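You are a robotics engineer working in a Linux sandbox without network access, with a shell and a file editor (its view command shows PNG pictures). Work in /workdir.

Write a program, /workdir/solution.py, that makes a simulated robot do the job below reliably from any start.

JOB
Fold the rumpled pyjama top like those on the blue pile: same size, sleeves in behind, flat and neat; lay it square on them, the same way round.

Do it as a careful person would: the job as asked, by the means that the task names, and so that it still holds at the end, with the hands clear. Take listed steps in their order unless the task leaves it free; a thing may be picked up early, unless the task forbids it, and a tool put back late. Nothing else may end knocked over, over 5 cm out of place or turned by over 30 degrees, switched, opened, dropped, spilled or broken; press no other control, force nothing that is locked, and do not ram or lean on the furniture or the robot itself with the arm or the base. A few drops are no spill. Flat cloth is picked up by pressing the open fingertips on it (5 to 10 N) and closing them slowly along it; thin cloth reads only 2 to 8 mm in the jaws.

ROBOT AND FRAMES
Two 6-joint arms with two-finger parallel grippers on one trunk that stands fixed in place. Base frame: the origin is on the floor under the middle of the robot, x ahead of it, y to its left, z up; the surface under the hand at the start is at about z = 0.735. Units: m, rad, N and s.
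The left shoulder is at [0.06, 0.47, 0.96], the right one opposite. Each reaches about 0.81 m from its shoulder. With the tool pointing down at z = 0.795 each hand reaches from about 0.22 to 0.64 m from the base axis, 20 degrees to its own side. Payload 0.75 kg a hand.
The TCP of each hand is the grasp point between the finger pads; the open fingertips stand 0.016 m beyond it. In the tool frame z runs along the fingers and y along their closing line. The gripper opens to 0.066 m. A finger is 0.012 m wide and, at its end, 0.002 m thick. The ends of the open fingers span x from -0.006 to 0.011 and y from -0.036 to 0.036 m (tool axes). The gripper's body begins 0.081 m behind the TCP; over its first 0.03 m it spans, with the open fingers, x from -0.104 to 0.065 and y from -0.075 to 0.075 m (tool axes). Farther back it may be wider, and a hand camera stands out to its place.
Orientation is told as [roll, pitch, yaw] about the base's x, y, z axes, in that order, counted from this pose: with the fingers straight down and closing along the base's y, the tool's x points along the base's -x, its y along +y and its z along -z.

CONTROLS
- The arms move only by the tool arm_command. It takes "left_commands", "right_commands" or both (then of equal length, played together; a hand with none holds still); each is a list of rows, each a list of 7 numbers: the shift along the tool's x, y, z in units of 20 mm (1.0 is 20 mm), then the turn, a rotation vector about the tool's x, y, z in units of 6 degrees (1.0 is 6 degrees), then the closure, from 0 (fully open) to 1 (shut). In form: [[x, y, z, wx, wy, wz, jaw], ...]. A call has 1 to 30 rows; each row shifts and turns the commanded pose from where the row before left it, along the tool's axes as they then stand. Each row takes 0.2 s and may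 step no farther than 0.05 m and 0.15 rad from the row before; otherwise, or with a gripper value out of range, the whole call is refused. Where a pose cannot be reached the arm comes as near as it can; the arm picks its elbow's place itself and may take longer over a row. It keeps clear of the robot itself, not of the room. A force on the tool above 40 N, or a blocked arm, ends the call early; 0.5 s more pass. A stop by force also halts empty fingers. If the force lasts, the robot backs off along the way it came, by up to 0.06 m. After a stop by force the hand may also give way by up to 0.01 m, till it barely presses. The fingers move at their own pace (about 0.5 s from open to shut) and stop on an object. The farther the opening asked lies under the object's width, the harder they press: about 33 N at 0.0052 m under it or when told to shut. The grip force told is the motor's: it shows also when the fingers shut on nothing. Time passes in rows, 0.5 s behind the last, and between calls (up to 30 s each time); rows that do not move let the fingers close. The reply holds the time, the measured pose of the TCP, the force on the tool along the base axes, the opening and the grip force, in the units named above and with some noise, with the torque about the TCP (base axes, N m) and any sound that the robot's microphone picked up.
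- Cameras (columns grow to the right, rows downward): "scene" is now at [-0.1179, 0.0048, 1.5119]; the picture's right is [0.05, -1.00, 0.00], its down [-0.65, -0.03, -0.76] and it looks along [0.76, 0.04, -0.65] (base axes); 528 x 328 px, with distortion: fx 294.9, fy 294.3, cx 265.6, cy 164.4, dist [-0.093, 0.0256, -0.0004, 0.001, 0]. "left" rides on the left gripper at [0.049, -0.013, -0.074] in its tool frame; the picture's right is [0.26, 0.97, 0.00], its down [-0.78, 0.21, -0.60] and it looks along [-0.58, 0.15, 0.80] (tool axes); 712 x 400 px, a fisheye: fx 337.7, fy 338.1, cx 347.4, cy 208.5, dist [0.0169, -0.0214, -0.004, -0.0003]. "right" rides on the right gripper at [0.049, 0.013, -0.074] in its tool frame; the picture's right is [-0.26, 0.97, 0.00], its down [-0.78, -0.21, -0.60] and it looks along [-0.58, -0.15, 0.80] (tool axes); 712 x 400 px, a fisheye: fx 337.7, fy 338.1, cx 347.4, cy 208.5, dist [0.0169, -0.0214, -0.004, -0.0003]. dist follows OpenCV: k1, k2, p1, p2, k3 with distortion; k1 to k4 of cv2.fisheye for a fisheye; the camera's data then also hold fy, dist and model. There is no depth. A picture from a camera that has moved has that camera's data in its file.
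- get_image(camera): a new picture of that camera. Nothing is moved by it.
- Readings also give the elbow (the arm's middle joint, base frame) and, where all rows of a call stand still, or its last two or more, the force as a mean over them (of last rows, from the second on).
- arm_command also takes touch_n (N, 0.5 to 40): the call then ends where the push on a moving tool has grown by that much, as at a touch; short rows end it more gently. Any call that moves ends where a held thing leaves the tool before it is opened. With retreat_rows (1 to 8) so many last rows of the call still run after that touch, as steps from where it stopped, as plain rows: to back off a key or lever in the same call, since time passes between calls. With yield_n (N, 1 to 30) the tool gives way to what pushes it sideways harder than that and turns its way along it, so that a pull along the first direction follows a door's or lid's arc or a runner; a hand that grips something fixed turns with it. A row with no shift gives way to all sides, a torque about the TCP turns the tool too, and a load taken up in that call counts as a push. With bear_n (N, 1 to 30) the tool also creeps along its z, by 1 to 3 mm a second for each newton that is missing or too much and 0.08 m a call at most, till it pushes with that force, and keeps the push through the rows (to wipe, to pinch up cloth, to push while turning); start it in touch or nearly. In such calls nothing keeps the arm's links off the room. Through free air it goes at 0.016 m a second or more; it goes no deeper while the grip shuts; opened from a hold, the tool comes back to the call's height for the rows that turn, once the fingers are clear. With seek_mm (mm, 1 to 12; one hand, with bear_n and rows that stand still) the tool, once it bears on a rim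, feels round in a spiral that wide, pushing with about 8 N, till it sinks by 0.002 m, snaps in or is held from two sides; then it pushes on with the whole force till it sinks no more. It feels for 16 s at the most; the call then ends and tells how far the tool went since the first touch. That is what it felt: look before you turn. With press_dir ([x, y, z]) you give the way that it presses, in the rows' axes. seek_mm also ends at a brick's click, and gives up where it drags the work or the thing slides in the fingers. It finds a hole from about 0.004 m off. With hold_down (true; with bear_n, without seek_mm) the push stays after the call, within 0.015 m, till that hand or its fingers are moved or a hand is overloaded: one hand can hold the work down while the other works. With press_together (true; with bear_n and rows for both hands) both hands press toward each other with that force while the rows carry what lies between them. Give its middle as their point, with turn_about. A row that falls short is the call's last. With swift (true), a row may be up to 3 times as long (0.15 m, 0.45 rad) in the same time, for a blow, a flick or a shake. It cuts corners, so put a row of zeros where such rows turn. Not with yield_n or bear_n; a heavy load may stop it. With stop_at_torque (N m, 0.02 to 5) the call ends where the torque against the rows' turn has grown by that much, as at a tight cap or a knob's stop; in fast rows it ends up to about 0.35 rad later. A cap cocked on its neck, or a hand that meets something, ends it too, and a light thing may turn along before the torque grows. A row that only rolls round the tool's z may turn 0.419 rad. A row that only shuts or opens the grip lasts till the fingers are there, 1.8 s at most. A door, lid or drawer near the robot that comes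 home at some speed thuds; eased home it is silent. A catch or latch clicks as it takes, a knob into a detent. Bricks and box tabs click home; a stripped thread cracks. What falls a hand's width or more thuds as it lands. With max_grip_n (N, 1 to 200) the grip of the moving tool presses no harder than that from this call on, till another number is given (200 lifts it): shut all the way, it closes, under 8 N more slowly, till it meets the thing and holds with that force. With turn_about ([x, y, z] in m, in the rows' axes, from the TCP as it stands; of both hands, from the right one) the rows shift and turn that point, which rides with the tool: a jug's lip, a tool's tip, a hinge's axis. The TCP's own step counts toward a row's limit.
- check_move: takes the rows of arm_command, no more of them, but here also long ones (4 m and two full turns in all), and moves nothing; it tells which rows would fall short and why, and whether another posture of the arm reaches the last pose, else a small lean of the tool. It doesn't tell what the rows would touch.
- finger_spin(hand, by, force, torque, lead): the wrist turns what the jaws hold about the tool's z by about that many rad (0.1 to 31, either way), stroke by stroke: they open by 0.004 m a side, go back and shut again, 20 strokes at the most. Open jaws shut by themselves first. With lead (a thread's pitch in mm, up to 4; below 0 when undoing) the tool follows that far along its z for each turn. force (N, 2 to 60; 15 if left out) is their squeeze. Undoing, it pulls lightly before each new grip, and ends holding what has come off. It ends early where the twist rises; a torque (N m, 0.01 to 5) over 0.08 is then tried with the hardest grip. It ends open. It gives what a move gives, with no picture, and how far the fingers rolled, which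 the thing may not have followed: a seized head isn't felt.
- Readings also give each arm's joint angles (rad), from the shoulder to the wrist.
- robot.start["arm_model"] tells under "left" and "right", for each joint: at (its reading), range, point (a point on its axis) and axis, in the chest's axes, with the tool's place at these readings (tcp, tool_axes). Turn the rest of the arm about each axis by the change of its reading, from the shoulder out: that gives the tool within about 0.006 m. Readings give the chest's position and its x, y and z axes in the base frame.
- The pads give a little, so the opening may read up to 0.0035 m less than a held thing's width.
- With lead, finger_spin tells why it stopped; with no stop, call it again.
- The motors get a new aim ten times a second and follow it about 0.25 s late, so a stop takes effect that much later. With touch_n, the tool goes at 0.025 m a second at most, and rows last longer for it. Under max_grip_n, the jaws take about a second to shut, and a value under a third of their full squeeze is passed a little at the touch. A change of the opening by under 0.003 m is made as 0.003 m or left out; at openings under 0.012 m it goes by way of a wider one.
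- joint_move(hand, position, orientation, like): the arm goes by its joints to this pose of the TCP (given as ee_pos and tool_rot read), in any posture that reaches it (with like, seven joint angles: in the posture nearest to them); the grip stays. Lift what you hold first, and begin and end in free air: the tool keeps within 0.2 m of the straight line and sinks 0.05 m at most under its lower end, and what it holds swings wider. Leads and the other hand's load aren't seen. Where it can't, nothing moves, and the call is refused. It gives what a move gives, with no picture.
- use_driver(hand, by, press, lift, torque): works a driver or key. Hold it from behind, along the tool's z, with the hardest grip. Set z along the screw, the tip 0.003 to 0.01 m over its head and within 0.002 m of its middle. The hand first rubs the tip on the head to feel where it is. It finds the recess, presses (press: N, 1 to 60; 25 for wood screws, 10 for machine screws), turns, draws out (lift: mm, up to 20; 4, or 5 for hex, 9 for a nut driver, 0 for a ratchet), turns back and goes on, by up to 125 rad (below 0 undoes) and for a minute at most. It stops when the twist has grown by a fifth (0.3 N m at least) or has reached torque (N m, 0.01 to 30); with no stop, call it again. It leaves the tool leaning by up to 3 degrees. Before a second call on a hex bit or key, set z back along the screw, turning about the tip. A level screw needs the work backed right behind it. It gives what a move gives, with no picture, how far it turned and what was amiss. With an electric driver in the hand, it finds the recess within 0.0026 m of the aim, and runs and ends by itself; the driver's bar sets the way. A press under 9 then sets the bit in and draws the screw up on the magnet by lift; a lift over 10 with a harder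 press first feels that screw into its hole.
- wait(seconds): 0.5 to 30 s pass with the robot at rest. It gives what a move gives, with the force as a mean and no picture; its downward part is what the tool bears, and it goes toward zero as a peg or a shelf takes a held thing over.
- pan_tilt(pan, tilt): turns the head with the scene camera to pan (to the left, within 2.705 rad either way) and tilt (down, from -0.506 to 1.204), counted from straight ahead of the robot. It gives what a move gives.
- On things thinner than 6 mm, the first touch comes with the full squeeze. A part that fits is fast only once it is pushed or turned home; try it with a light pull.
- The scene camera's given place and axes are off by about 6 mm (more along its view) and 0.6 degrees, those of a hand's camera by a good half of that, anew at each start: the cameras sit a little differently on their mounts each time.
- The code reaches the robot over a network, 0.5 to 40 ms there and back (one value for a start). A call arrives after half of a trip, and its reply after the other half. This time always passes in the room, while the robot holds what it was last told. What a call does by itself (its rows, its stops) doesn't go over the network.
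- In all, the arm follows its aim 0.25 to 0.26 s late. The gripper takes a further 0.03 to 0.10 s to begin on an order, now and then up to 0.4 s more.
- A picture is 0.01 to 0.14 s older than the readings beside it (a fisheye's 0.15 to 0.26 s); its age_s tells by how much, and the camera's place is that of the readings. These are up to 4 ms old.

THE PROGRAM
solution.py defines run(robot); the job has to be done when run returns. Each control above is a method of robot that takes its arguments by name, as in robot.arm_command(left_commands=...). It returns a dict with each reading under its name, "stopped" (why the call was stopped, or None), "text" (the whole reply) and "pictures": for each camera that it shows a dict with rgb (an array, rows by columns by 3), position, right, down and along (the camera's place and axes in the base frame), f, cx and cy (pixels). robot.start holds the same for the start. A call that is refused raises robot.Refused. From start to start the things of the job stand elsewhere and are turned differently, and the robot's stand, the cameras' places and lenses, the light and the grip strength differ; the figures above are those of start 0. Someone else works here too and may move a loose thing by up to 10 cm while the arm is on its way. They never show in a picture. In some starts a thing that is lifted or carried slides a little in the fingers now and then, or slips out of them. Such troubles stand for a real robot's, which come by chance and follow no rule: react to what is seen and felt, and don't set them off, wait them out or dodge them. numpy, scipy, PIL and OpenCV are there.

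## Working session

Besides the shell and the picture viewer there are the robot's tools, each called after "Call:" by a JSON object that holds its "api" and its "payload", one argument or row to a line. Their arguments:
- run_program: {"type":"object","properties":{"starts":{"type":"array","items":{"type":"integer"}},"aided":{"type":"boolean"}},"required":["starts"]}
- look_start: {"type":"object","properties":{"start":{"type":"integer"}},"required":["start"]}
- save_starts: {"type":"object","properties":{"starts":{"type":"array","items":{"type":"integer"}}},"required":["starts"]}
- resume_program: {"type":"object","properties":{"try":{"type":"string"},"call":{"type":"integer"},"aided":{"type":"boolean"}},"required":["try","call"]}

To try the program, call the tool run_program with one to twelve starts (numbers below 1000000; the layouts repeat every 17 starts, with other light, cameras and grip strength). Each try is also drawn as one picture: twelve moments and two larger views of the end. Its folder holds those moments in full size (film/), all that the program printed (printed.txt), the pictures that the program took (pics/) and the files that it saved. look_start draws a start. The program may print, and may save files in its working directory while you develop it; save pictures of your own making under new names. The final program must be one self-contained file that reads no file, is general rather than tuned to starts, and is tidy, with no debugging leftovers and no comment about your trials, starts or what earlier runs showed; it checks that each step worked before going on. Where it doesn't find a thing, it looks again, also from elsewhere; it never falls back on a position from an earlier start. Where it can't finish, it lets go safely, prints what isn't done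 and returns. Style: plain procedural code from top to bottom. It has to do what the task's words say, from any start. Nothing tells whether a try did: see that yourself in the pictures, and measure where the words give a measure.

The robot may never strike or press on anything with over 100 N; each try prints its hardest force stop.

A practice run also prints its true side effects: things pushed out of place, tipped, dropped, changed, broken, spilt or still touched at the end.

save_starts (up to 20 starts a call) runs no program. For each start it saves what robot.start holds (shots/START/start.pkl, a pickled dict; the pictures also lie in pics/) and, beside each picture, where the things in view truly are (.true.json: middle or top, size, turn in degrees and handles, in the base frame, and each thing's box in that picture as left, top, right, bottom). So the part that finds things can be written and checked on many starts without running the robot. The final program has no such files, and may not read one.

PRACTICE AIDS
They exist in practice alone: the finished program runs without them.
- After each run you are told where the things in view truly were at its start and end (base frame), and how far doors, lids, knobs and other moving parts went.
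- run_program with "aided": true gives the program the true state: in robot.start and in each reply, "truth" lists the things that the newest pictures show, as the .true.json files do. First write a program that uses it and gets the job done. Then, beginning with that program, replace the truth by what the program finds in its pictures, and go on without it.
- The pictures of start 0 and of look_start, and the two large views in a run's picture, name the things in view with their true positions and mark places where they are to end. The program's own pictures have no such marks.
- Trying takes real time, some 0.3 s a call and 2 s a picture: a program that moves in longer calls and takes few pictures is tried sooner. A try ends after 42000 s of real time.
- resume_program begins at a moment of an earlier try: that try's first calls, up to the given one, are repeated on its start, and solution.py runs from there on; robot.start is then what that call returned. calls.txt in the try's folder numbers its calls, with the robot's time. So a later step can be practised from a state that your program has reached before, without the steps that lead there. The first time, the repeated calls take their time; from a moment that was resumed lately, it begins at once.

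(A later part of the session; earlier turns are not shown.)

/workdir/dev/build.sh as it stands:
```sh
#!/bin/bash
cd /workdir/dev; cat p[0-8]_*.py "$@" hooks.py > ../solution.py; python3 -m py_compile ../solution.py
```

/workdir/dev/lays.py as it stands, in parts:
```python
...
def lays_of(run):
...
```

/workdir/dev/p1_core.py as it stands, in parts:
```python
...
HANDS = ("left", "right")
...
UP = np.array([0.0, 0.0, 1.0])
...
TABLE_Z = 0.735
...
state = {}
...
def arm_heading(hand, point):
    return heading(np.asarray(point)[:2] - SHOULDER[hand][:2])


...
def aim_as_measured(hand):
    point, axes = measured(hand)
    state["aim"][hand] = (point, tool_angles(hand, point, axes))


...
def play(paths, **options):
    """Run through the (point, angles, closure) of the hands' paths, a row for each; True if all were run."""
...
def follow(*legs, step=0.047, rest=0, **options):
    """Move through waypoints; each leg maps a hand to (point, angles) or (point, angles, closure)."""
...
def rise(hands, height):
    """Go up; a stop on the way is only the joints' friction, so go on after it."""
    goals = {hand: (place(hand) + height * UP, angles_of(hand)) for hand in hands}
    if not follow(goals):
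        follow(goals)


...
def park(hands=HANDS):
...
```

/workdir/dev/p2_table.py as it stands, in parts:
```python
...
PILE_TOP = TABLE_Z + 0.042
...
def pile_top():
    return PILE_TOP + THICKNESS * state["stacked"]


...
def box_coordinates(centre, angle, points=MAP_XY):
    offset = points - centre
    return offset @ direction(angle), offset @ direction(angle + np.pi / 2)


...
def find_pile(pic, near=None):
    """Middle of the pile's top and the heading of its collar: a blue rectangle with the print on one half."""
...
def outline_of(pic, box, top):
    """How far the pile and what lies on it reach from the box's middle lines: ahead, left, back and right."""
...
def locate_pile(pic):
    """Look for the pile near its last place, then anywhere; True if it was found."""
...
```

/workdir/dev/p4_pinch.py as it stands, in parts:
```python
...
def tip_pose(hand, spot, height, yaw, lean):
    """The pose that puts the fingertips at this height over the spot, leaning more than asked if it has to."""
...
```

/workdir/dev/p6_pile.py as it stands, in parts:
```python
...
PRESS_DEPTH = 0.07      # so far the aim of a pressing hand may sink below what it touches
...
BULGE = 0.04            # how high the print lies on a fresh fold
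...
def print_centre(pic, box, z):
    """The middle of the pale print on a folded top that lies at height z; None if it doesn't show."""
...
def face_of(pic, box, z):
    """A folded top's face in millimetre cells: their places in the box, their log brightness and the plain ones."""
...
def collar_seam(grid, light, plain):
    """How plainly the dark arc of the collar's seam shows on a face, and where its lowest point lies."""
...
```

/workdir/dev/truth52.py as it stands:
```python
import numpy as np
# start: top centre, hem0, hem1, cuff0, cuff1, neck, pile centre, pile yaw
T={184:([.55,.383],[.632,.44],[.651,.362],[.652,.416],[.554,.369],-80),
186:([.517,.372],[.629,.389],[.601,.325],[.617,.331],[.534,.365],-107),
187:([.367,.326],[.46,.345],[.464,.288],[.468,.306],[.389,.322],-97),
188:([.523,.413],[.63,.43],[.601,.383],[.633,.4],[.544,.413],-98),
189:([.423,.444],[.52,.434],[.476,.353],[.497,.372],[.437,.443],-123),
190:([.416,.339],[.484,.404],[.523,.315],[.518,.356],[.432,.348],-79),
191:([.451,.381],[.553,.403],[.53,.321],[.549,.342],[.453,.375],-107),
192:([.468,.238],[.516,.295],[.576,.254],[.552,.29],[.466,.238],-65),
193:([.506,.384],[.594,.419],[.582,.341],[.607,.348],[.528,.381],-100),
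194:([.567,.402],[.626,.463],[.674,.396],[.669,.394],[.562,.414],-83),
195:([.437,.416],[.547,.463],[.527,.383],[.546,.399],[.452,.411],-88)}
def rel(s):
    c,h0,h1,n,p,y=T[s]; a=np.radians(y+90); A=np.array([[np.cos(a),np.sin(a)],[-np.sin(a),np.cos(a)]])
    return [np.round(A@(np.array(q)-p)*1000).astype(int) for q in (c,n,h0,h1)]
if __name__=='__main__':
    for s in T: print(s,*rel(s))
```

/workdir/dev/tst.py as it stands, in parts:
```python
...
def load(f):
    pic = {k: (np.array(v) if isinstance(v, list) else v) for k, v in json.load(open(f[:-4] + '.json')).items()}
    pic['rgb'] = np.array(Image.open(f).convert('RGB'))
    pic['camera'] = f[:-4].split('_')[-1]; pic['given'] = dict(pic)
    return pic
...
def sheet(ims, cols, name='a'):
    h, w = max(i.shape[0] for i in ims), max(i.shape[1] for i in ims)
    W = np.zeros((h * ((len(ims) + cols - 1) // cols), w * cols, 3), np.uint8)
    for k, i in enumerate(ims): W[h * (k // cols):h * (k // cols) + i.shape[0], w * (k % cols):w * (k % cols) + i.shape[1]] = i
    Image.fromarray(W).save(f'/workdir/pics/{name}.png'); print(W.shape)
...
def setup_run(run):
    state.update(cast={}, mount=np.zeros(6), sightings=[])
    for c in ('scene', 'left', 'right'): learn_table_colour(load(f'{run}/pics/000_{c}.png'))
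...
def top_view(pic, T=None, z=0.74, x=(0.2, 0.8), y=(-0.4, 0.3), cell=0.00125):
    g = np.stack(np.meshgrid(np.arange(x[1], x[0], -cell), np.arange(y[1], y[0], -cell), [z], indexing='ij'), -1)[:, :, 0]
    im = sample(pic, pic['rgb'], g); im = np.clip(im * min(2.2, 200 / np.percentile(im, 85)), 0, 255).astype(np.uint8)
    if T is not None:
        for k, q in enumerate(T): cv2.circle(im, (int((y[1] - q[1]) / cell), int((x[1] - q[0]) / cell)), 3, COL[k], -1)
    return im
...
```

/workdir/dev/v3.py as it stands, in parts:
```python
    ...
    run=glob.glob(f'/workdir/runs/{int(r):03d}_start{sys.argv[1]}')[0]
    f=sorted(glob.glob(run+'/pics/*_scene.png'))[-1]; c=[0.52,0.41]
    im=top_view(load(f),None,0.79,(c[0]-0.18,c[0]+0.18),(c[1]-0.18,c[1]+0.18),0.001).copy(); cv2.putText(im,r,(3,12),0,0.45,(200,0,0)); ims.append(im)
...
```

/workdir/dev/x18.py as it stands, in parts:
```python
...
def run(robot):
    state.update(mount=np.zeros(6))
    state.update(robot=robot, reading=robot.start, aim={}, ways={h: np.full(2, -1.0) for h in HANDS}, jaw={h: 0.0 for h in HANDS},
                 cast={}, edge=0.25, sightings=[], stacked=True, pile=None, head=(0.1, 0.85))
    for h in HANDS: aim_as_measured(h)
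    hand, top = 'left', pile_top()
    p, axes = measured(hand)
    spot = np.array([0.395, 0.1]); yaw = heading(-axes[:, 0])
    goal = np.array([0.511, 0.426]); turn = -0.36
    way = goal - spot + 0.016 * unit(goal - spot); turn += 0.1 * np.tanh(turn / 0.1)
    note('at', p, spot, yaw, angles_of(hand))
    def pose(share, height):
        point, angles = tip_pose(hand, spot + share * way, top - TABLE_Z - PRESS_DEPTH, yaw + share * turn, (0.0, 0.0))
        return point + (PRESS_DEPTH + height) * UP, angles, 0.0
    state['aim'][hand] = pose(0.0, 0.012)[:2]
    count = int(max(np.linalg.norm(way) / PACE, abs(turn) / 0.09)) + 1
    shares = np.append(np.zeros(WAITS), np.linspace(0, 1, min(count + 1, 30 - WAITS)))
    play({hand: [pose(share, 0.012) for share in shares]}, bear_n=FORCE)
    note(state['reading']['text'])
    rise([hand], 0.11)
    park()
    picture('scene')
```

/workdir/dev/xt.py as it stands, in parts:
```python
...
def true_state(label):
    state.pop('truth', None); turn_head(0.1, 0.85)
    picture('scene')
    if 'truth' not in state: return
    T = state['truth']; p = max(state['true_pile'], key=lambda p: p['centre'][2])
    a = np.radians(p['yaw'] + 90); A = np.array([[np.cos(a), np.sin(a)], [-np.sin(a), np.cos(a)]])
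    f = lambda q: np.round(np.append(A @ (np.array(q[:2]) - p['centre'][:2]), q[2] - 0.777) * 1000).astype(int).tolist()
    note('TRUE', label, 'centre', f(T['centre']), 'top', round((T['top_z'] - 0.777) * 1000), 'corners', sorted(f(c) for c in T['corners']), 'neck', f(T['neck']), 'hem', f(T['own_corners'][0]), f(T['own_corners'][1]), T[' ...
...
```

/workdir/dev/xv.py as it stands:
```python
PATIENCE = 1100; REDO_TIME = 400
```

Call:
{"api": "resume_program", "payload": {
  "try": "053_start196",
  "call": 140,
  "aided": false
}}

```text
start 196: the program ran to its end; ended at 246 s after 4 calls; force stops 0; side effects: none; picture: runs/060_start196/film.png
truly, at the start (base frame, m): rumpled pyjama top middle [0.492, -0.029, 0.757], its own corners (two of the hem, then the upper outer ends) [[0.437, -0.039, 0.738], [0.498, -0.025, 0.737], [0.509, -0.098, 0.736], [0.478, 0.093, 0.737]], the middle of its top edge [0.545, -0.007, 0.737], 22% lying open; slatted drainer middle [0.32, -0.355, 0.744], turned 0.0 degrees; folded pyjama top middle [0.516, 0.431, 0.766], turned -103.0 degrees
truly, at the end (base frame, m): rumpled pyjama top middle [0.5, 0.426, 0.789], its own corners (two of the hem, then the upper outer ends) [[0.584, 0.444, 0.782], [0.587, 0.379, 0.787], [0.533, 0.472, 0.781], [0.5, 0.366, 0.791]], the middle of its top edge [0.603, 0.389, 0.783], 27% lying open; pink soap middle [0.32, -0.47, 0.747], turned 0.0 degrees; soap dish middle [0.32, -0.595, 0.75], turned 0.0 degrees; slatted drainer middle [0.32, -0.355, 0.744], turned 0.0 degrees; soap lid middle [0.32, -0.72, 0.759], turned 0.0 degrees; folded pyjama top middle [0.511, 0.423, 0.766], turned -107.0 degrees; folded pyjama top middle [0.52, 0.424, 0.745], turned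 -110.0 degrees
```

```bash
cd /workdir/dev; r=$(ls ../runs | tail -1); grep " #" ../runs/$r/log.txt | cut -c1-250
```

```text
 241.8   109   #1 30  l[0.519 0.427 0.8  ] e[  1. -12. -18.] F[-12.  -6.  18.] w66.0 q4=0.0
 243.1   134   #2 4  l[0.52  0.44  0.902] e[ 2.  0. -8.] F[ 0. -0. -7.] w65.7 q4=0.0
 245.5   136   #3 9  l[0.243 0.5   1.021] e[ 3.  0. -9.] F[ 9. -0.  3.] w65.7 q4=0.0 r[ 0.239 -0.5    1.034] e[-1.  0.  4.] F[ 6.  2. -1.] w64.6 q4=-0.0
 245.5   136   #4 pic ['173_scene'] pile
```

```bash
cd /workdir/dev; sed 's/^WAITS, FORCE, PACE = .*/WAITS, FORCE, PACE = 5, 14.0, 0.02/; s/for share in shares\]/for share in shares[:10]]/; s/^    park()$//; s/^    rise(\[hand\], 0.11)/    picture("left"); true_state("end")/' x18.py > x19.py; ./build.sh xt.py xv.py x19.py
```

```text
(no output)
```

Call:
{"api": "resume_program", "payload": {
  "try": "053_start196",
  "call": 140,
  "aided": true
}}

```text
start 196: the program ran to its end; ended at 238 s after 4 calls; force stops 0; side effects: pj pile was pushed out of place; pj top is still touched; picture: runs/061_start196/film.png
truly, at the start (base frame, m): rumpled pyjama top middle [0.492, -0.029, 0.757], its own corners (two of the hem, then the upper outer ends) [[0.437, -0.039, 0.738], [0.498, -0.025, 0.737], [0.509, -0.098, 0.736], [0.478, 0.093, 0.737]], the middle of its top edge [0.545, -0.007, 0.737], 22% lying open; slatted drainer middle [0.32, -0.355, 0.744], turned 0.0 degrees; folded pyjama top middle [0.516, 0.431, 0.766], turned -103.0 degrees
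truly, at the end (base frame, m): rumpled pyjama top middle [0.403, 0.142, 0.788], its own corners (two of the hem, then the upper outer ends) [[0.473, 0.187, 0.781], [0.5, 0.13, 0.787], [0.416, 0.195, 0.779], [0.425, 0.088, 0.789]], the middle of its top edge [0.512, 0.145, 0.783], 26% lying open; folded pyjama top middle [0.413, 0.141, 0.766], turned -85.0 degrees; folded pyjama top middle [0.425, 0.149, 0.745], turned -88.0 degrees; pink soap middle [0.32, -0.47, 0.747], turned 0.0 degrees; soap dish middle [0.32, -0.595, 0.75], turned 0.0 degrees; slatted drainer middle [0.32, -0.355, 0.744], turned 0.0 degrees; soap lid middle [0.32, -0.72, 0.759], turned 0.0 degrees
```

```bash
cd /workdir/dev; r=$(ls ../runs | tail -1); grep -E " #1 |TRUE" ../runs/$r/log.txt | cut -c1-250
```

```text
 238.0    52   #1 10  l[0.419 0.156 0.8  ] e[ -4. -15. -18.] F[  6. -15.  16.] w66.0 q4=0.0
 238.0    54 TRUE end centre [-10, 2, 11] top 35 corners [[-101, -89, 22], [-97, 96, 6], [86, -86, 12], [91, 85, 5]] neck [99, -5, 6] hem [64, 41, 4] [86, -19, 10] 0.26
```

```bash
cd /workdir/dev; cat > x19.py <<'E'


def run(robot):
    state.update(mount=np.zeros(6))
    state.update(robot=robot, reading=robot.start, aim={}, ways={h: np.full(2, -1.0) for h in HANDS}, jaw={h: 0.0 for h in HANDS},
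                 cast={}, edge=0.25, sightings=[], stacked=True, pile=None, head=(0.1, 0.85), home=None)
    for h in HANDS: aim_as_measured(h)
    hand, top = 'left', pile_top()
    true_state('laid')
    for k, (waits, force, pace) in enumerate([(5, 24, .02), (5, 24, .02), (10, 14, .012), (10, 14, .012), (10, 14, .04), (10, 14, .04), (10, 7, .02), (10, 7, .02)]):
        p = max(state['true_pile'], key=lambda p: p['centre'][2])
        spot = np.array(p['centre'][:2]) + [0.0, 0.003]
        way = np.array([0.06, 0.19]) * (-1) ** k; turn = -0.25 * (-1) ** k
        yaw = (arm_heading(hand, spot) + arm_heading(hand, spot + way) - turn) / 2
        def pose(share, height):
            point, angles = tip_pose(hand, spot + share * way, top - TABLE_Z - PRESS_DEPTH, yaw + share * turn, (0.0, 0.0))
            return point + (PRESS_DEPTH + height) * UP, angles, 0.0
        follow({hand: pose(0.0, 0.06)}, {hand: pose(0.0, 0.012)})
        count = int(np.linalg.norm(way) / pace) + 1
        shares = np.append(np.zeros(waits), np.linspace(0, 1, count + 1))
        play({hand: [pose(share, 0.012) for share in shares]}, bear_n=float(force))
        rise([hand], 0.11); park()
        true_state(f'{waits} {force} {pace}')
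E
./build.sh xt.py xv.py x19.py
```

```text
(no output)
```

Call:
{"api": "resume_program", "payload": {
  "try": "053_start196",
  "call": 140,
  "aided": true
}}

```text
start 196: the program ran to its end; ended at 321 s after 41 calls; force stops 3, the hardest at 43 N; side effects: pj pile was pushed out of place; picture: runs/062_start196/film.png
truly, at the start (base frame, m): rumpled pyjama top middle [0.492, -0.029, 0.757], its own corners (two of the hem, then the upper outer ends) [[0.437, -0.039, 0.738], [0.498, -0.025, 0.737], [0.509, -0.098, 0.736], [0.478, 0.093, 0.737]], the middle of its top edge [0.545, -0.007, 0.737], 22% lying open; slatted drainer middle [0.32, -0.355, 0.744], turned 0.0 degrees; folded pyjama top middle [0.516, 0.431, 0.766], turned -103.0 degrees
truly, at the end (base frame, m): rumpled pyjama top middle [0.393, -0.063, 0.788], its own corners (two of the hem, then the upper outer ends) [[0.448, 0.009, 0.782], [0.49, -0.045, 0.787], [0.389, -0.006, 0.781], [0.433, -0.112, 0.791]], the middle of its top edge [0.497, -0.029, 0.782], 27% lying open; pink soap middle [0.32, -0.47, 0.747], turned 0.0 degrees; soap dish middle [0.32, -0.595, 0.75], turned 0.0 degrees; slatted drainer middle [0.32, -0.355, 0.744], turned 0.0 degrees; soap lid middle [0.32, -0.72, 0.759], turned 0.0 degrees
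```

```bash
cd /workdir/dev; r=$(ls ../runs | tail -1); grep -E "0\.(80|79|8 )[0-9 ]\] e|TRUE" ../runs/$r/log.txt | cut -c1-250; cat > v1.py <<'E'
from tst import *
run=sorted(glob.glob('/workdir/runs/*'))[-1]; setup_run('/workdir/runs/053_start196'); state.update(stacked=True,pile=None)
ims=[]
for f in sorted(glob.glob(run+'/pics/*_scene.png'))[-8:]:
    c=find_pile(load(f))['centre']
    im=top_view(load(f),None,0.79,(c[0]-0.18,c[0]+0.18),(c[1]-0.18,c[1]+0.18),0.001).copy(); cv2.putText(im,f[-13:-10],(3,12),0,0.45,(200,0,0)); ims.append(im)
sheet(ims,4)
E
python3 v1.py
```

```text
 235.2     1 TRUE laid centre [-11, 0, 12] top 37 corners [[-105, -94, 10], [-98, 94, 4], [88, -85, 12], [90, 84, 5]] neck [97, -7, 8] hem [63, 41, 5] [86, -18, 10] 0.27
 240.8    61   #3 16  l[0.464 0.256 0.8  ] e[  7. -31. -18.] F[  8. -20.  32.] w66.0 q4=0.0
 244.7    79 TRUE 5 24 0.02 centre [-11, 1, 12] top 37 corners [[-104, -91, 12], [-98, 95, 4], [86, -89, 11], [91, 86, 4]] neck [97, -7, 6] hem [65, 43, 5] [85, -20, 10] 0.27
 251.2   132   #8 16  l[0.421 0.087 0.8  ] e[ 19.   6. -18.] F[-6. 20. 27.] w64.0 q4=-0.0
 255.6   148 TRUE 5 24 0.02 centre [-41, -191, 11] top 36 corners [[-153, -124, 5], [-107, -305, 11], [32, -80, 3], [78, -249, 10]] neck [65, -170, 5] hem [21, -128, 5] [56, -184, 10] 0.27
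 268.2   156 TRUE 10 14 0.012 centre [-41, -191, 11] top 36 corners [[-153, -124, 5], [-107, -305, 11], [32, -80, 3], [78, -249, 10]] neck [65, -170, 5] hem [21, -128, 5] [56, -184, 10] 0.27
 278.3   163 TRUE 10 14 0.012 centre [-41, -191, 11] top 36 corners [[-153, -124, 5], [-107, -305, 11], [32, -80, 3], [78, -249, 10]] neck [65, -170, 5] hem [21, -128, 5] [56, -184, 10] 0.27
 288.1   170 TRUE 10 14 0.04 centre [-41, -191, 11] top 36 corners [[-153, -124, 5], [-107, -305, 11], [32, -80, 3], [78, -249, 10]] neck [65, -170, 5] hem [21, -128, 5] [56, -184, 10] 0.27
 298.0   177 TRUE 10 14 0.04 centre [-41, -191, 11] top 36 corners [[-153, -124, 5], [-107, -305, 11], [32, -80, 3], [78, -249, 10]] neck [65, -170, 5] hem [21, -128, 5] [56, -184, 10] 0.27
 309.0   185 TRUE 10 7 0.02 centre [-41, -191, 11] top 36 corners [[-153, -124, 5], [-107, -305, 11], [32, -80, 3], [78, -249, 10]] neck [65, -170, 5] hem [21, -128, 5] [56, -184, 10] 0.27
 320.9   223 TRUE 10 7 0.02 centre [-38, -337, 11] top 36 corners [[-159, -290, 5], [-80, -461, 11], [4, -208, 13], [92, -370, 10]] neck [63, -294, 5] hem [11, -260, 5] [57, -310, 10] 0.27
(720, 1440, 3)
```

View /workdir/pics/a.png

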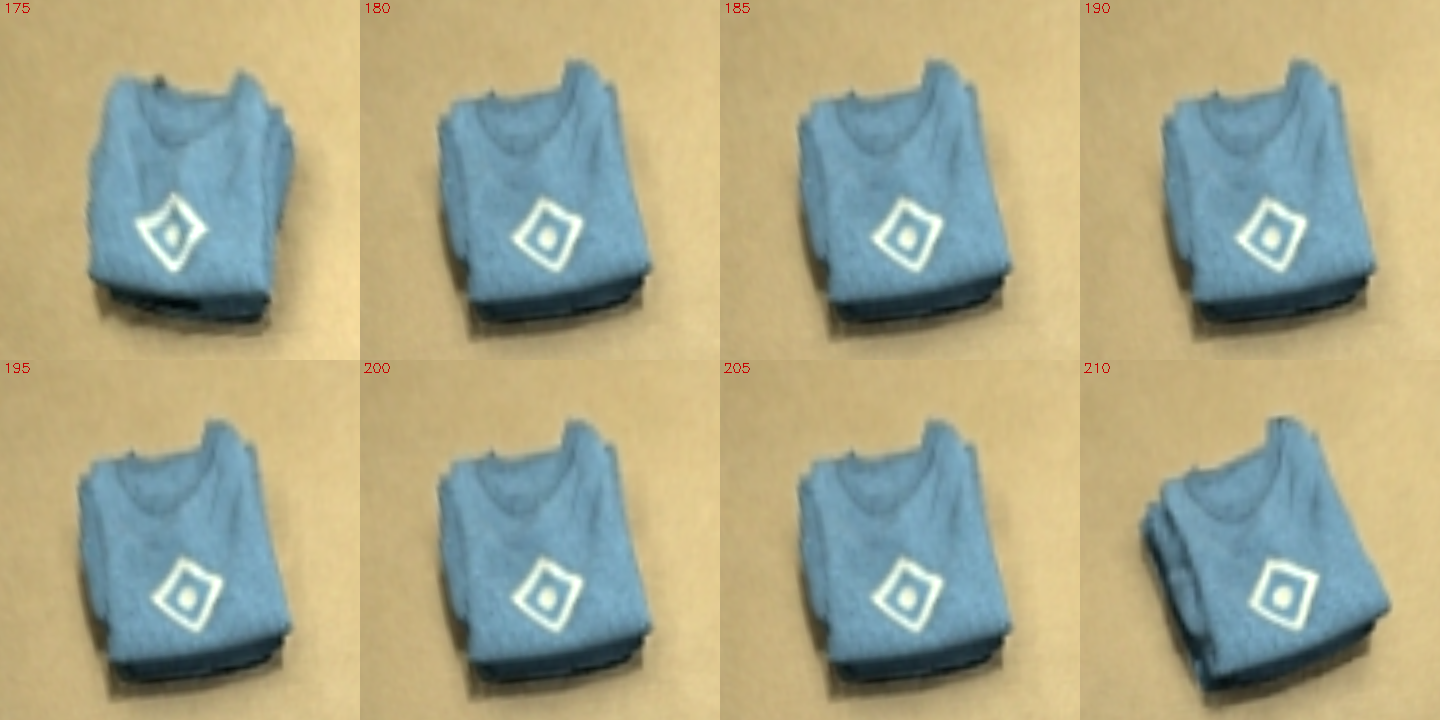

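```bash
cd /workdir/dev; r=$(ls ../runs | tail -1); grep -v -E " pic |TRUE" ../runs/$r/log.txt | cut -c1-330; cat > v1.py <<'E'
import re,glob
for f in sorted(glob.glob('/workdir/runs/04[7-9]_start*/log.txt')+glob.glob('/workdir/runs/05[01]_start*/log.txt')):
    L=open(f).read().split('\n')
    T=[re.search(r'centre (\[.*?\])',l).group(1) for l in L if 'TRUE laid' in l or 'TRUE end' in l]
    for i,l in enumerate(L):
        if '< slide (left' in l and '0.790' in l:
            c=[x for x in L[i-6:i] if re.search(r'#\d+ \d+ ',x)]
            if len(c)<3: continue
            t0,t1=float(c[-3].split()[0]),float(c[-2].split()[0]); n=int(c[-2].split()[3])
            print(f[14:26],'rows',n,'extra',round(t1-t0-0.2*n-0.5,1),T, c[-3].split('l[')[1][:50])
E
python3 v1.py
```

```text
 237.0    11   #2 6  l[0.398 0.096 0.818] e[ 1. -1. -0.] F[ 2. -1.  4.] w65.7 q4=0.0
 240.8    61   #3 16  l[0.464 0.256 0.8  ] e[  7. -31. -18.] F[  8. -20.  32.] w66.0 q4=0.0
 242.1    76   #4 4  l[0.461 0.283 0.886] e[  4.  -3. -24.] F[-0. -0. -7.] w65.7 q4=0.0
 244.7    78   #5 10  l[0.24  0.498 1.001] e[ -0.  -2. -29.] F[10.  0.  1.] w65.7 q4=0.0 r[ 0.238 -0.5    1.034] e[-2. -0.  4.] F[ 6. -0. -1.] w64.6 q4=-0.0
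 247.5    82   #7 11  l[0.461 0.273 0.818] e[-1.  3. -0.] F[ 2. -1.  5.] w65.7 q4=0.0
 251.2   132   #8 16  l[0.421 0.087 0.8  ] e[ 19.   6. -18.] F[-6. 20. 27.] w64.0 q4=-0.0
 252.6   146   #9 4  l[0.405 0.082 0.885] e[  2.   1. -25.] F[ 0.  0. -6.] w65.7 q4=0.0
 255.6   148   #10 12  l[0.239 0.5   1.005] e[ -1.  -0. -25.] F[ 7.  0. -2.] w65.7 q4=-0.0 r[ 0.241 -0.5    1.03 ] e[ 1. -0. -0.] F[-6.  2. -6.] w64.6 q4=-0.0
 258.1   150   #12 10  l[0.46  0.272 0.816] e[-3. -0. -2.] F[ 2. -1.  5.] w65.7 q4=0.0
 264.3   154   #13 28  l[0.517 0.438 0.751] e[ -5. -24. -67.] F[-17. -12.  17.] w62.4 q4=0.0
 265.7   155   #14 4  l[0.523 0.459 0.854] e[ 1. -3. -7.] F[ 1.  0. -7.] w65.7 q4=0.0
 268.2   156   #15 9  l[0.239 0.497 1.024] e[-1. -3. -6.] F[9. 2. 3.] w65.7 q4=0.0 r[ 0.238 -0.5    1.031] e[-2. -0.  1.] F[8. 2. 6.] w64.6 q4=0.0
 271.0   158   #17 11  l[0.461 0.276 0.816] e[-1.  5. -2.] F[ 2. -0.  4.] w65.7 q4=0.0
 274.4   160   #18 28  l[0.46  0.271 0.752] e[ 58. 190. -66.] F[ 9. -7.  2.] w65.9 q4=-0.0 !! stopped in row 15 (left hand): the force on the tool passed its limit at 42 N (the readings are from after the stop); the commanded pose is now the measured one
 275.7   161   #19 4  l[0.464 0.271 0.871] e[5. 0. 9.] F[-0. -1. -7.] w65.7 q4=-0.0
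 278.3   163   #20 10  l[0.24  0.501 1.031] e[-0.  1.  1.] F[ 4.  1. -6.] w65.7 q4=0.0 r[ 0.241 -0.5    1.026] e[ 1.  0. -4.] F[-8. -0. -4.] w64.6 q4=0.0
 280.8   165   #22 10  l[0.46  0.274 0.817] e[-3.  3. -1.] F[ 2. -1.  4.] w65.7 q4=0.0
 284.2   167   #23 16  l[0.472 0.307 0.752] e[ -50. -154.  -66.] F[-6.  2.  0.] w65.7 q4=0.0 !! stopped in row 15 (left hand): the force on the tool passed its limit at 43 N (the readings are from after the stop); the commanded pose is now the measured one
 285.7   168   #24 4  l[0.478 0.304 0.869] e[ 6. -3.  7.] F[ 2.  0. -8.] w66.0 q4=0.0
 288.1   170   #25 9  l[0.241 0.503 1.032] e[2. 3. 2.] F[10.  0.  4.] w66.0 q4=0.0 r[ 0.238 -0.499  1.032] e[-2.  1.  2.] F[ 4. -3. -1.] w64.6 q4=-0.0
 290.8   172   #27 11  l[0.457 0.27  0.815] e[-5. -0. -3.] F[ 2. -1.  4.] w66.0 q4=0.0
 294.1   174   #28 16  l[0.455 0.26  0.752] e[ 53. 179. -66.] F[ 6. -4.  0.] w66.0 q4=-0.0 !! stopped in row 14 (left hand): the force on the tool passed its limit at 40 N (the readings are from after the stop); the commanded pose is now the measured one
 295.4   175   #29 4  l[0.459 0.259 0.871] e[ 5. -1.  9.] F[-0. -1. -6.] w66.0 q4=-0.0
 298.0   177   #30 10  l[0.24  0.502 1.033] e[0. 2. 3.] F[ 6. -0. -7.] w66.0 q4=0.0 r[ 0.241 -0.5    1.027] e[ 1. -0. -3.] F[-4. -1.  1.] w64.6 q4=-0.0
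 300.6   179   #32 10  l[0.46  0.272 0.815] e[-3.  1. -3.] F[ 2. -1.  5.] w66.0 q4=0.0
 305.3   183   #33 21  l[0.516 0.446 0.751] e[ -7. -15. -67.] F[-17.  -7.  15.] w64.0 q4=0.0
 306.6   183   #34 4  l[0.524 0.459 0.86 ] e[ 2. -2. -1.] F[-0.  0. -7.] w66.0 q4=0.0
 309.0   185   #35 9  l[0.241 0.497 1.031] e[ 1. -3.  1.] F[9. 3. 4.] w66.0 q4=-0.0 r[ 0.24 -0.5   1.03] e[ 0. -0.  0.] F[8. 2. 4.] w64.6 q4=0.0
 311.8   187   #37 11  l[0.458 0.273 0.816] e[-3.  3. -2.] F[ 2. -1.  4.] w66.0 q4=0.0
 316.5   210   #38 21  l[0.4   0.088 0.756] e[ -2.   7. -62.] F[-9. 13.  4.] w65.8 q4=0.0
 317.9   220   #39 4  l[0.403 0.081 0.87 ] e[0. 0. 4.] F[-1. -0. -6.] w66.0 q4=0.0
 320.9   223   #40 12  l[0.239 0.501 1.034] e[-1.  1.  4.] F[ 5. -1. -6.] w66.0 q4=0.0 r[ 0.24 -0.5   1.03] e[ 0. -0.  0.] F[ 4. -3.  4.] w64.6 q4=-0.0
048_start120 rows 25 extra 0.1 ['[-58, -1, 6]', '[-58, 3, 5]'] 0.378 0.101 0.814] e[-4.  3. -4.] F[ 3. -4.  5.] w
048_start122 rows 20 extra 0.2 ['[-21, 3, 12]', '[-22, 4, 12]'] 0.394 0.102 0.814] e[-4.  1. -4.] F[ 2. -2.  4.] w
048_start124 rows 16 extra 0.2 ['[-19, -1, 13]', '[-18, -1, 12]'] 0.392 0.103 0.815] e[ 0.  5. -3.] F[ 2. -3.  4.] w
048_start126 rows 24 extra 0.1 ['[5, 7, 16]', '[19, 43, 14]'] 0.428 0.131 0.813] e[-6.  3. -5.] F[ 3. -1.  5.] w
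048_start134 rows 22 extra 0.1 ['[-31, -16, 16]', '[174, 165, 15]'] 0.386 0.099 0.814] e[-3.  4. -4.] F[ 2. -3.  4.] w
049_start136 rows 18 extra 0.1 ['[-22, -3, 14]', '[-23, 1, 13]'] 0.399 0.102 0.819] e[-1.  2.  1.] F[ 3. -2.  5.] w
049_start137 rows 25 extra 0.1 ['[-13, -6, 14]', '[-12, -3, 13]'] 0.38  0.094 0.818] e[-3.  1.  0.] F[ 3. -3.  5.] w
049_start139 rows 19 extra 0.3 ['[-7, 0, 14]', '[-6, 3, 13]'] 0.408 0.104 0.818] e[ 4.  4. -0.] F[ 1. -2.  4.] w
049_start140 rows 22 extra 0.1 ['[0, 1, 13]', '[1, 3, 12]'] 0.433 0.105 0.817] e[ 1.  3. -1.] F[ 4. -3.  4.] w
049_start141 rows 16 extra 0.1 ['[-12, -8, 13]', '[-11, -6, 12]'] 0.399 0.104 0.816] e[ 2.  3. -2.] F[ 4. -2.  4.] w
049_start143 rows 25 extra 0.1 ['[-14, 3, 14]', '[-12, 8, 13]'] 0.413 0.093 0.817] e[ 1.  5. -1.] F[ 3. -1.  5.] w
049_start144 rows 24 extra 0.1 ['[-18, 5, 16]', '[-18, 7, 15]'] 0.393 0.099 0.815] e[ 3.  3. -3.] F[ 4. -2.  4.] w
049_start146 rows 20 extra 0.1 ['[-13, 5, 14]', '[-13, 6, 13]'] 0.4   0.099 0.818] e[-0.  1.  0.] F[ 2. -2.  4.] w
049_start148 rows 20 extra 0.1 ['[-14, -5, 13]', '[-12, -2, 12]'] 0.39  0.098 0.817] e[ 0.  3. -1.] F[ 2. -2.  4.] w
049_start149 rows 22 extra 0.2 ['[-5, -2, 15]', '[190, 211, 13]'] 0.388 0.098 0.818] e[2. 2. 0.] F[ 2. -3.  5.] w65.
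049_start150 rows 25 extra 0.1 ['[-9, -3, 14]', '[-5, 4, 12]'] 0.392 0.101 0.814] e[ 1.  4. -4.] F[ 2. -2.  3.] w
049_start152 rows 23 extra -0.0 ['[0, 3, 13]', '[1, 6, 13]'] 0.405 0.104 0.82 ] e[2. 5. 2.] F[ 2. -2.  4.] w64.
050_start155 rows 24 extra 0.1 ['[-12, -8, 13]', '[-13, -6, 13]'] 0.4   0.109 0.816] e[ 2.  5. -2.] F[ 2. -1.  4.] w
050_start159 rows 22 extra 0.1 ['[-5, -7, 11]', '[-4, -5, 11]'] 0.414 0.111 0.817] e[-0.  5. -1.] F[ 2. -1.  4.] w
050_start162 rows 25 extra 0.1 ['[-8, 1, 14]', '[-6, 2, 13]'] 0.397 0.102 0.819] e[1. 4. 1.] F[ 2. -2.  4.] w64.
050_start164 rows 20 extra 0.1 ['[-29, -9, 14]', '[-27, -5, 13]'] 0.399 0.096 0.814] e[-1.  2. -4.] F[ 3. -2.  4.] w
050_start168 rows 22 extra 0.1 ['[-30, -10, 14]', '[195, 169, 14]'] 0.388 0.093 0.816] e[ 1. -2. -2.] F[ 2. -3.  4.] w
051_start172 rows 24 extra 0.2 [] 0.406 0.103 0.815] e[ 3.  5. -3.] F[ 2. -2.  4.] w
051_start173 rows 20 extra 0.2 [] 0.398 0.102 0.818] e[ 4.  5. -0.] F[ 1. -2.  3.] w
051_start174 rows 21 extra 0.1 [] 0.438 0.112 0.819] e[4. 3. 1.] F[ 2. -2.  4.] w64.
051_start175 rows 16 extra 0.1 [] 0.4   0.101 0.819] e[1. 3. 1.] F[ 2. -3.  4.] w65.
051_start176 rows 23 extra 0.2 [] 0.394 0.11  0.817] e[ 2.  3. -1.] F[ 1. -2.  4.] w
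051_start177 rows 24 extra 0.2 [] 0.431 0.124 0.815] e[-1.  5. -3.] F[ 3. -1.  4.] w
051_start178 rows 23 extra 0.1 [] 0.4   0.1   0.818] e[ 3.  2. -0.] F[ 3. -3.  4.] w
051_start179 rows 26 extra 0.2 [] 0.395 0.099 0.82 ] e[4. 3. 2.] F[ 2. -1.  5.] w65.
051_start179 rows 13 extra 0.1 [] 0.511 0.455 0.816] e[-3. -0. -2.] F[2. 0. 4.] w65.
051_start179 rows 12 extra 0.1 [] 0.525 0.418 0.817] e[ 0.  0. -1.] F[2. 0. 4.] w65.
051_start179 rows 12 extra 0.1 [] 0.523 0.426 0.816] e[-2. -0. -2.] F[2. 1. 5.] w65.
051_start180 rows 21 extra 0.1 [] 0.395 0.095 0.817] e[ 1.  6. -1.] F[ 3. -2.  4.] w
051_start181 rows 20 extra 0.1 [] 0.398 0.103 0.815] e[ 1.  6. -3.] F[ 2. -1.  4.] w
051_start182 rows 19 extra 0.1 [] 0.393 0.102 0.817] e[ 0.  3. -1.] F[ 3. -2.  4.] w
051_start183 rows 22 extra 0.2 [] 0.396 0.104 0.818] e[ 3.  5. -0.] F[ 3. -3.  4.] w
```

```bash
cd /workdir/dev; cat > v1.py <<'E'
from lays import *
import truth52,truth53
def meas(pic,near):
    state.update(pile=near,stacked=True); ok=locate_pile(pic); pile=state['pile']
    o=outline_of(pic,pile,pile_top())
    spot=print_centre(pic,pile,PILE_TOP+BULGE*0.75)
    seam,collar=collar_seam(*face_of(pic,pile,PILE_TOP+0.012))
    pa=np.nan if spot is None else box_coordinates(pile['centre'],pile['angle'],spot)[1]
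    r=np.median(o[3,1:6])
    return np.array([np.median(o[1]+o[3,::-1]), pa+r, collar[1]+r])*1000, ok
runs=sorted(glob.glob('/workdir/runs/04[89]_start*')+glob.glob('/workdir/runs/05[0-8]_start*')+glob.glob('/workdir/runs/060_start*'))
for run in runs:
    s=int(run[-3:]); t=truth52 if s in truth52.T else truth53 if s in truth53.T else None
    src=run if int(run[14:17])<54 else '/workdir/runs/053_start196'
    ls=lays_of(src)
    if not ls: continue
    setup_run(src); state.update(stacked=False,pile=None)
    locate_pile(load(sorted(glob.glob(src+'/pics/*_scene.png'))[1])); home=state['pile']
    a,_=meas(load(ls[-1]['check']),{'centre':np.array([0.4,0.1]),'angle':0.05})
    b,ok=meas(load(sorted(glob.glob(run+'/pics/*_scene.png'))[-1]),home)
    T=t and src==run and t.rel(s)[0].tolist()
    if os.path.exists(run+'/log.txt'): T=[re.search(r'centre (\[.*?\])',l).group(1) for l in open(run+'/log.txt') if 'TRUE laid' in l or 'TRUE end' in l]
    print(run[14:],ok,b.round(),'change',(b-a).round(),'median',np.nanmedian(b-a).round(),T)
E
python3 v1.py
```

```text
048_start120 True [186.  76.  94.] change [  1. -20.   6.] median 1.0 ['[-58, -1, 6]', '[-58, 3, 5]']
048_start122 True [187.  87.  88.] change [ 4. -5.  5.] median 4.0 ['[-21, 3, 12]', '[-22, 4, 12]']
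048_start124 True [191. 103. 101.] change [0. 1. 3.] median 1.0 ['[-19, -1, 13]', '[-18, -1, 12]']
048_start126 True [165. 147.  37.] change [-17.  34. -94.] median -17.0 ['[5, 7, 16]', '[19, 43, 14]']
048_start134 True [171.  91.  94.] change [-9.  3. -3.] median -3.0 ['[-31, -16, 16]', '[174, 165, 15]']
049_start136 True [184. 104. 104.] change [ 0. -8.  4.] median 0.0 ['[-22, -3, 14]', '[-23, 1, 13]']
049_start137 True [182.  83.  93.] change [  1. -11.   7.] median 1.0 ['[-13, -6, 14]', '[-12, -3, 13]']
049_start139 True [175.  82.  82.] change [ 3.  3. 14.] median 3.0 ['[-7, 0, 14]', '[-6, 3, 13]']
049_start140 True [192.  88. 110.] change [ 9. -7. 11.] median 9.0 ['[0, 1, 13]', '[1, 3, 12]']
049_start141 True [186.  98. 101.] change [-0.  1.  9.] median 1.0 ['[-12, -8, 13]', '[-11, -6, 12]']
049_start143 True [187. 111. 119.] change [-1. -3.  5.] median -1.0 ['[-14, 3, 14]', '[-12, 8, 13]']
049_start144 True [185.  95. 124.] change [ 9. -7. 27.] median 9.0 ['[-18, 5, 16]', '[-18, 7, 15]']
049_start146 True [179. 100.  93.] change [0. 3. 2.] median 2.0 ['[-13, 5, 14]', '[-13, 6, 13]']
049_start148 True [184.  82. 114.] change [ -3. -15.  12.] median -3.0 ['[-14, -5, 13]', '[-12, -2, 12]']
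049_start149 True [179. 100. 103.] change [3. 6. 6.] median 6.0 ['[-5, -2, 15]', '[190, 211, 13]']
049_start150 True [178.  95. 108.] change [ 4.  2. 15.] median 4.0 ['[-9, -3, 14]', '[-5, 4, 12]']
049_start152 True [191.  93. 117.] change [13. -1. 13.] median 13.0 ['[0, 3, 13]', '[1, 6, 13]']
050_start155 True [179.  79.  93.] change [ -3. -14.  16.] median -3.0 ['[-12, -8, 13]', '[-13, -6, 13]']
050_start159 True [185.  84.  84.] change [ -4. -21.  -6.] median -6.0 ['[-5, -7, 11]', '[-4, -5, 11]']
050_start162 True [184.  85. 108.] change [11. -7. 16.] median 11.0 ['[-8, 1, 14]', '[-6, 2, 13]']
050_start164 True [182.  82. 105.] change [ 4. -6. 18.] median 4.0 ['[-29, -9, 14]', '[-27, -5, 13]']
050_start168 True [171.  72.  79.] change [-12. -11.  -9.] median -11.0 ['[-30, -10, 14]', '[195, 169, 14]']
051_start172 True [181.  68.  95.] change [ -4. -25.   9.] median -4.0 []
051_start173 True [174.  88.  77.] change [1. 3. 4.] median 3.0 []
051_start174 True [196.  93. 104.] change [ 6. -7.  7.] median 6.0 []
051_start175 True [185. 104. 103.] change [ 7.  4. 16.] median 7.0 []
051_start176 True [172.  76.  88.] change [-6. -1.  2.] median -1.0 []
051_start177 True [178. 109. 102.] change [-3. -8.  4.] median -3.0 []
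051_start178 True [182.  79. 106.] change [ 2. -4. 10.] median 2.0 []
051_start179 True [192.  72. 112.] change [ 10. -33.   4.] median 4.0 []
051_start180 True [184.  99.  94.] change [2. 4. 6.] median 4.0 []
051_start181 True [179.  85. 123.] change [ 2. -7. 20.] median 2.0 []
051_start182 True [179.  83. 110.] change [ 9. -6. 16.] median 9.0 []
051_start183 True [176.  90.  95.] change [4. 7. 4.] median 4.0 []
052_start184 True [195. 114. 126.] change [17. 13. 22.] median 17.0 [-2, 14]
052_start185 True [181.  86. 100.] change [  8. -13.   9.] median 8.0 None
052_start186 True [181.  74.  94.] change [ -2. -14.   6.] median -2.0 [-18, 2]
052_start187 True [179.  89.  99.] change [ 2. -7.  5.] median 2.0 [-22, 1]
052_start188 True [181.  97. 105.] change [ -1. -15.   1.] median -1.0 [-21, -3]
052_start189 True [181.  72.  81.] change [ -7. -23.  -5.] median -7.0 [-12, -7]
052_start190 True [182.  93.  94.] change [-3. -6.  1.] median -3.0 [-17, -6]
052_start191 True [193.  89. 101.] change [14. -7.  0.] median 0.0 [-4, 5]
052_start192 True [183. 106. 108.] change [-0.  0.  4.] median 0.0 [2, -1]
052_start193 True [180.  72.  89.] change [-2. -5. 11.] median -2.0 [-22, -1]
052_start194 True [172.  82.  68.] change [ -6.  -5. -15.] median -6.0 [4, -13]
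052_start195 True [182.  85.  88.] change [-2. -7. 13.] median -2.0 [-15, 6]
053_start196 True [205. 109. 152.] change [26. 24. 53.] median 26.0 [-2, 28]
053_start197 True [184.  96.  86.] change [2. 8. 5.] median 5.0 [-27, -4]
053_start198 True [199. 104. 118.] change [21. 25. 30.] median 25.0 [-6, 14]
053_start199 True [171.  74.  94.] change [-2. -6. 13.] median -2.0 [-20, -1]
053_start200 True [174.  91. 114.] change [-2.  0.  9.] median 0.0 None
053_start201 True [181.  90. 108.] change [ 0. -3.  7.] median 0.0 [-9, 3]
053_start202 True [182.  83. 103.] change [  3. -13.  11.] median 3.0 None
053_start203 True [182.  77. 100.] change [ 8. -6. 13.] median 8.0 [-15, -1]
053_start204 True [183.  90.  90.] change [ -3. -14.   3.] median -3.0 [-40, -1]
053_start205 True [183.  87.  93.] change [ -0. -17.   4.] median -0.0 [-22, -1]
053_start208 True [188.  82. 107.] change [ 5. -8. 24.] median 5.0 [-1, 6]
053_start211 True [159.  64.  78.] change [-20. -34.  -5.] median -20.0 [-21, 2]
054_start196 True [180.  75. 106.] change [  0. -10.   7.] median 0.0 ['[-11, 0, 12]', '[-11, 0, 12]']
055_start196 True [180.  75. 105.] change [  1. -10.   6.] median 1.0 ['[-11, 0, 12]', '[-11, 1, 12]']
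056_start196 True [179.  71. 105.] change [ -1. -13.   6.] median -1.0 ['[-11, 0, 12]', '[-10, 2, 12]']
057_start196 True [180.  73. 104.] change [  0. -11.   5.] median 0.0 ['[-10, 0, 12]']
058_start196 True [197. 100. 131.] change [18. 16. 32.] median 18.0 []
060_start196 True [180.  70. 106.] change [  1. -14.   7.] median 1.0 []
```

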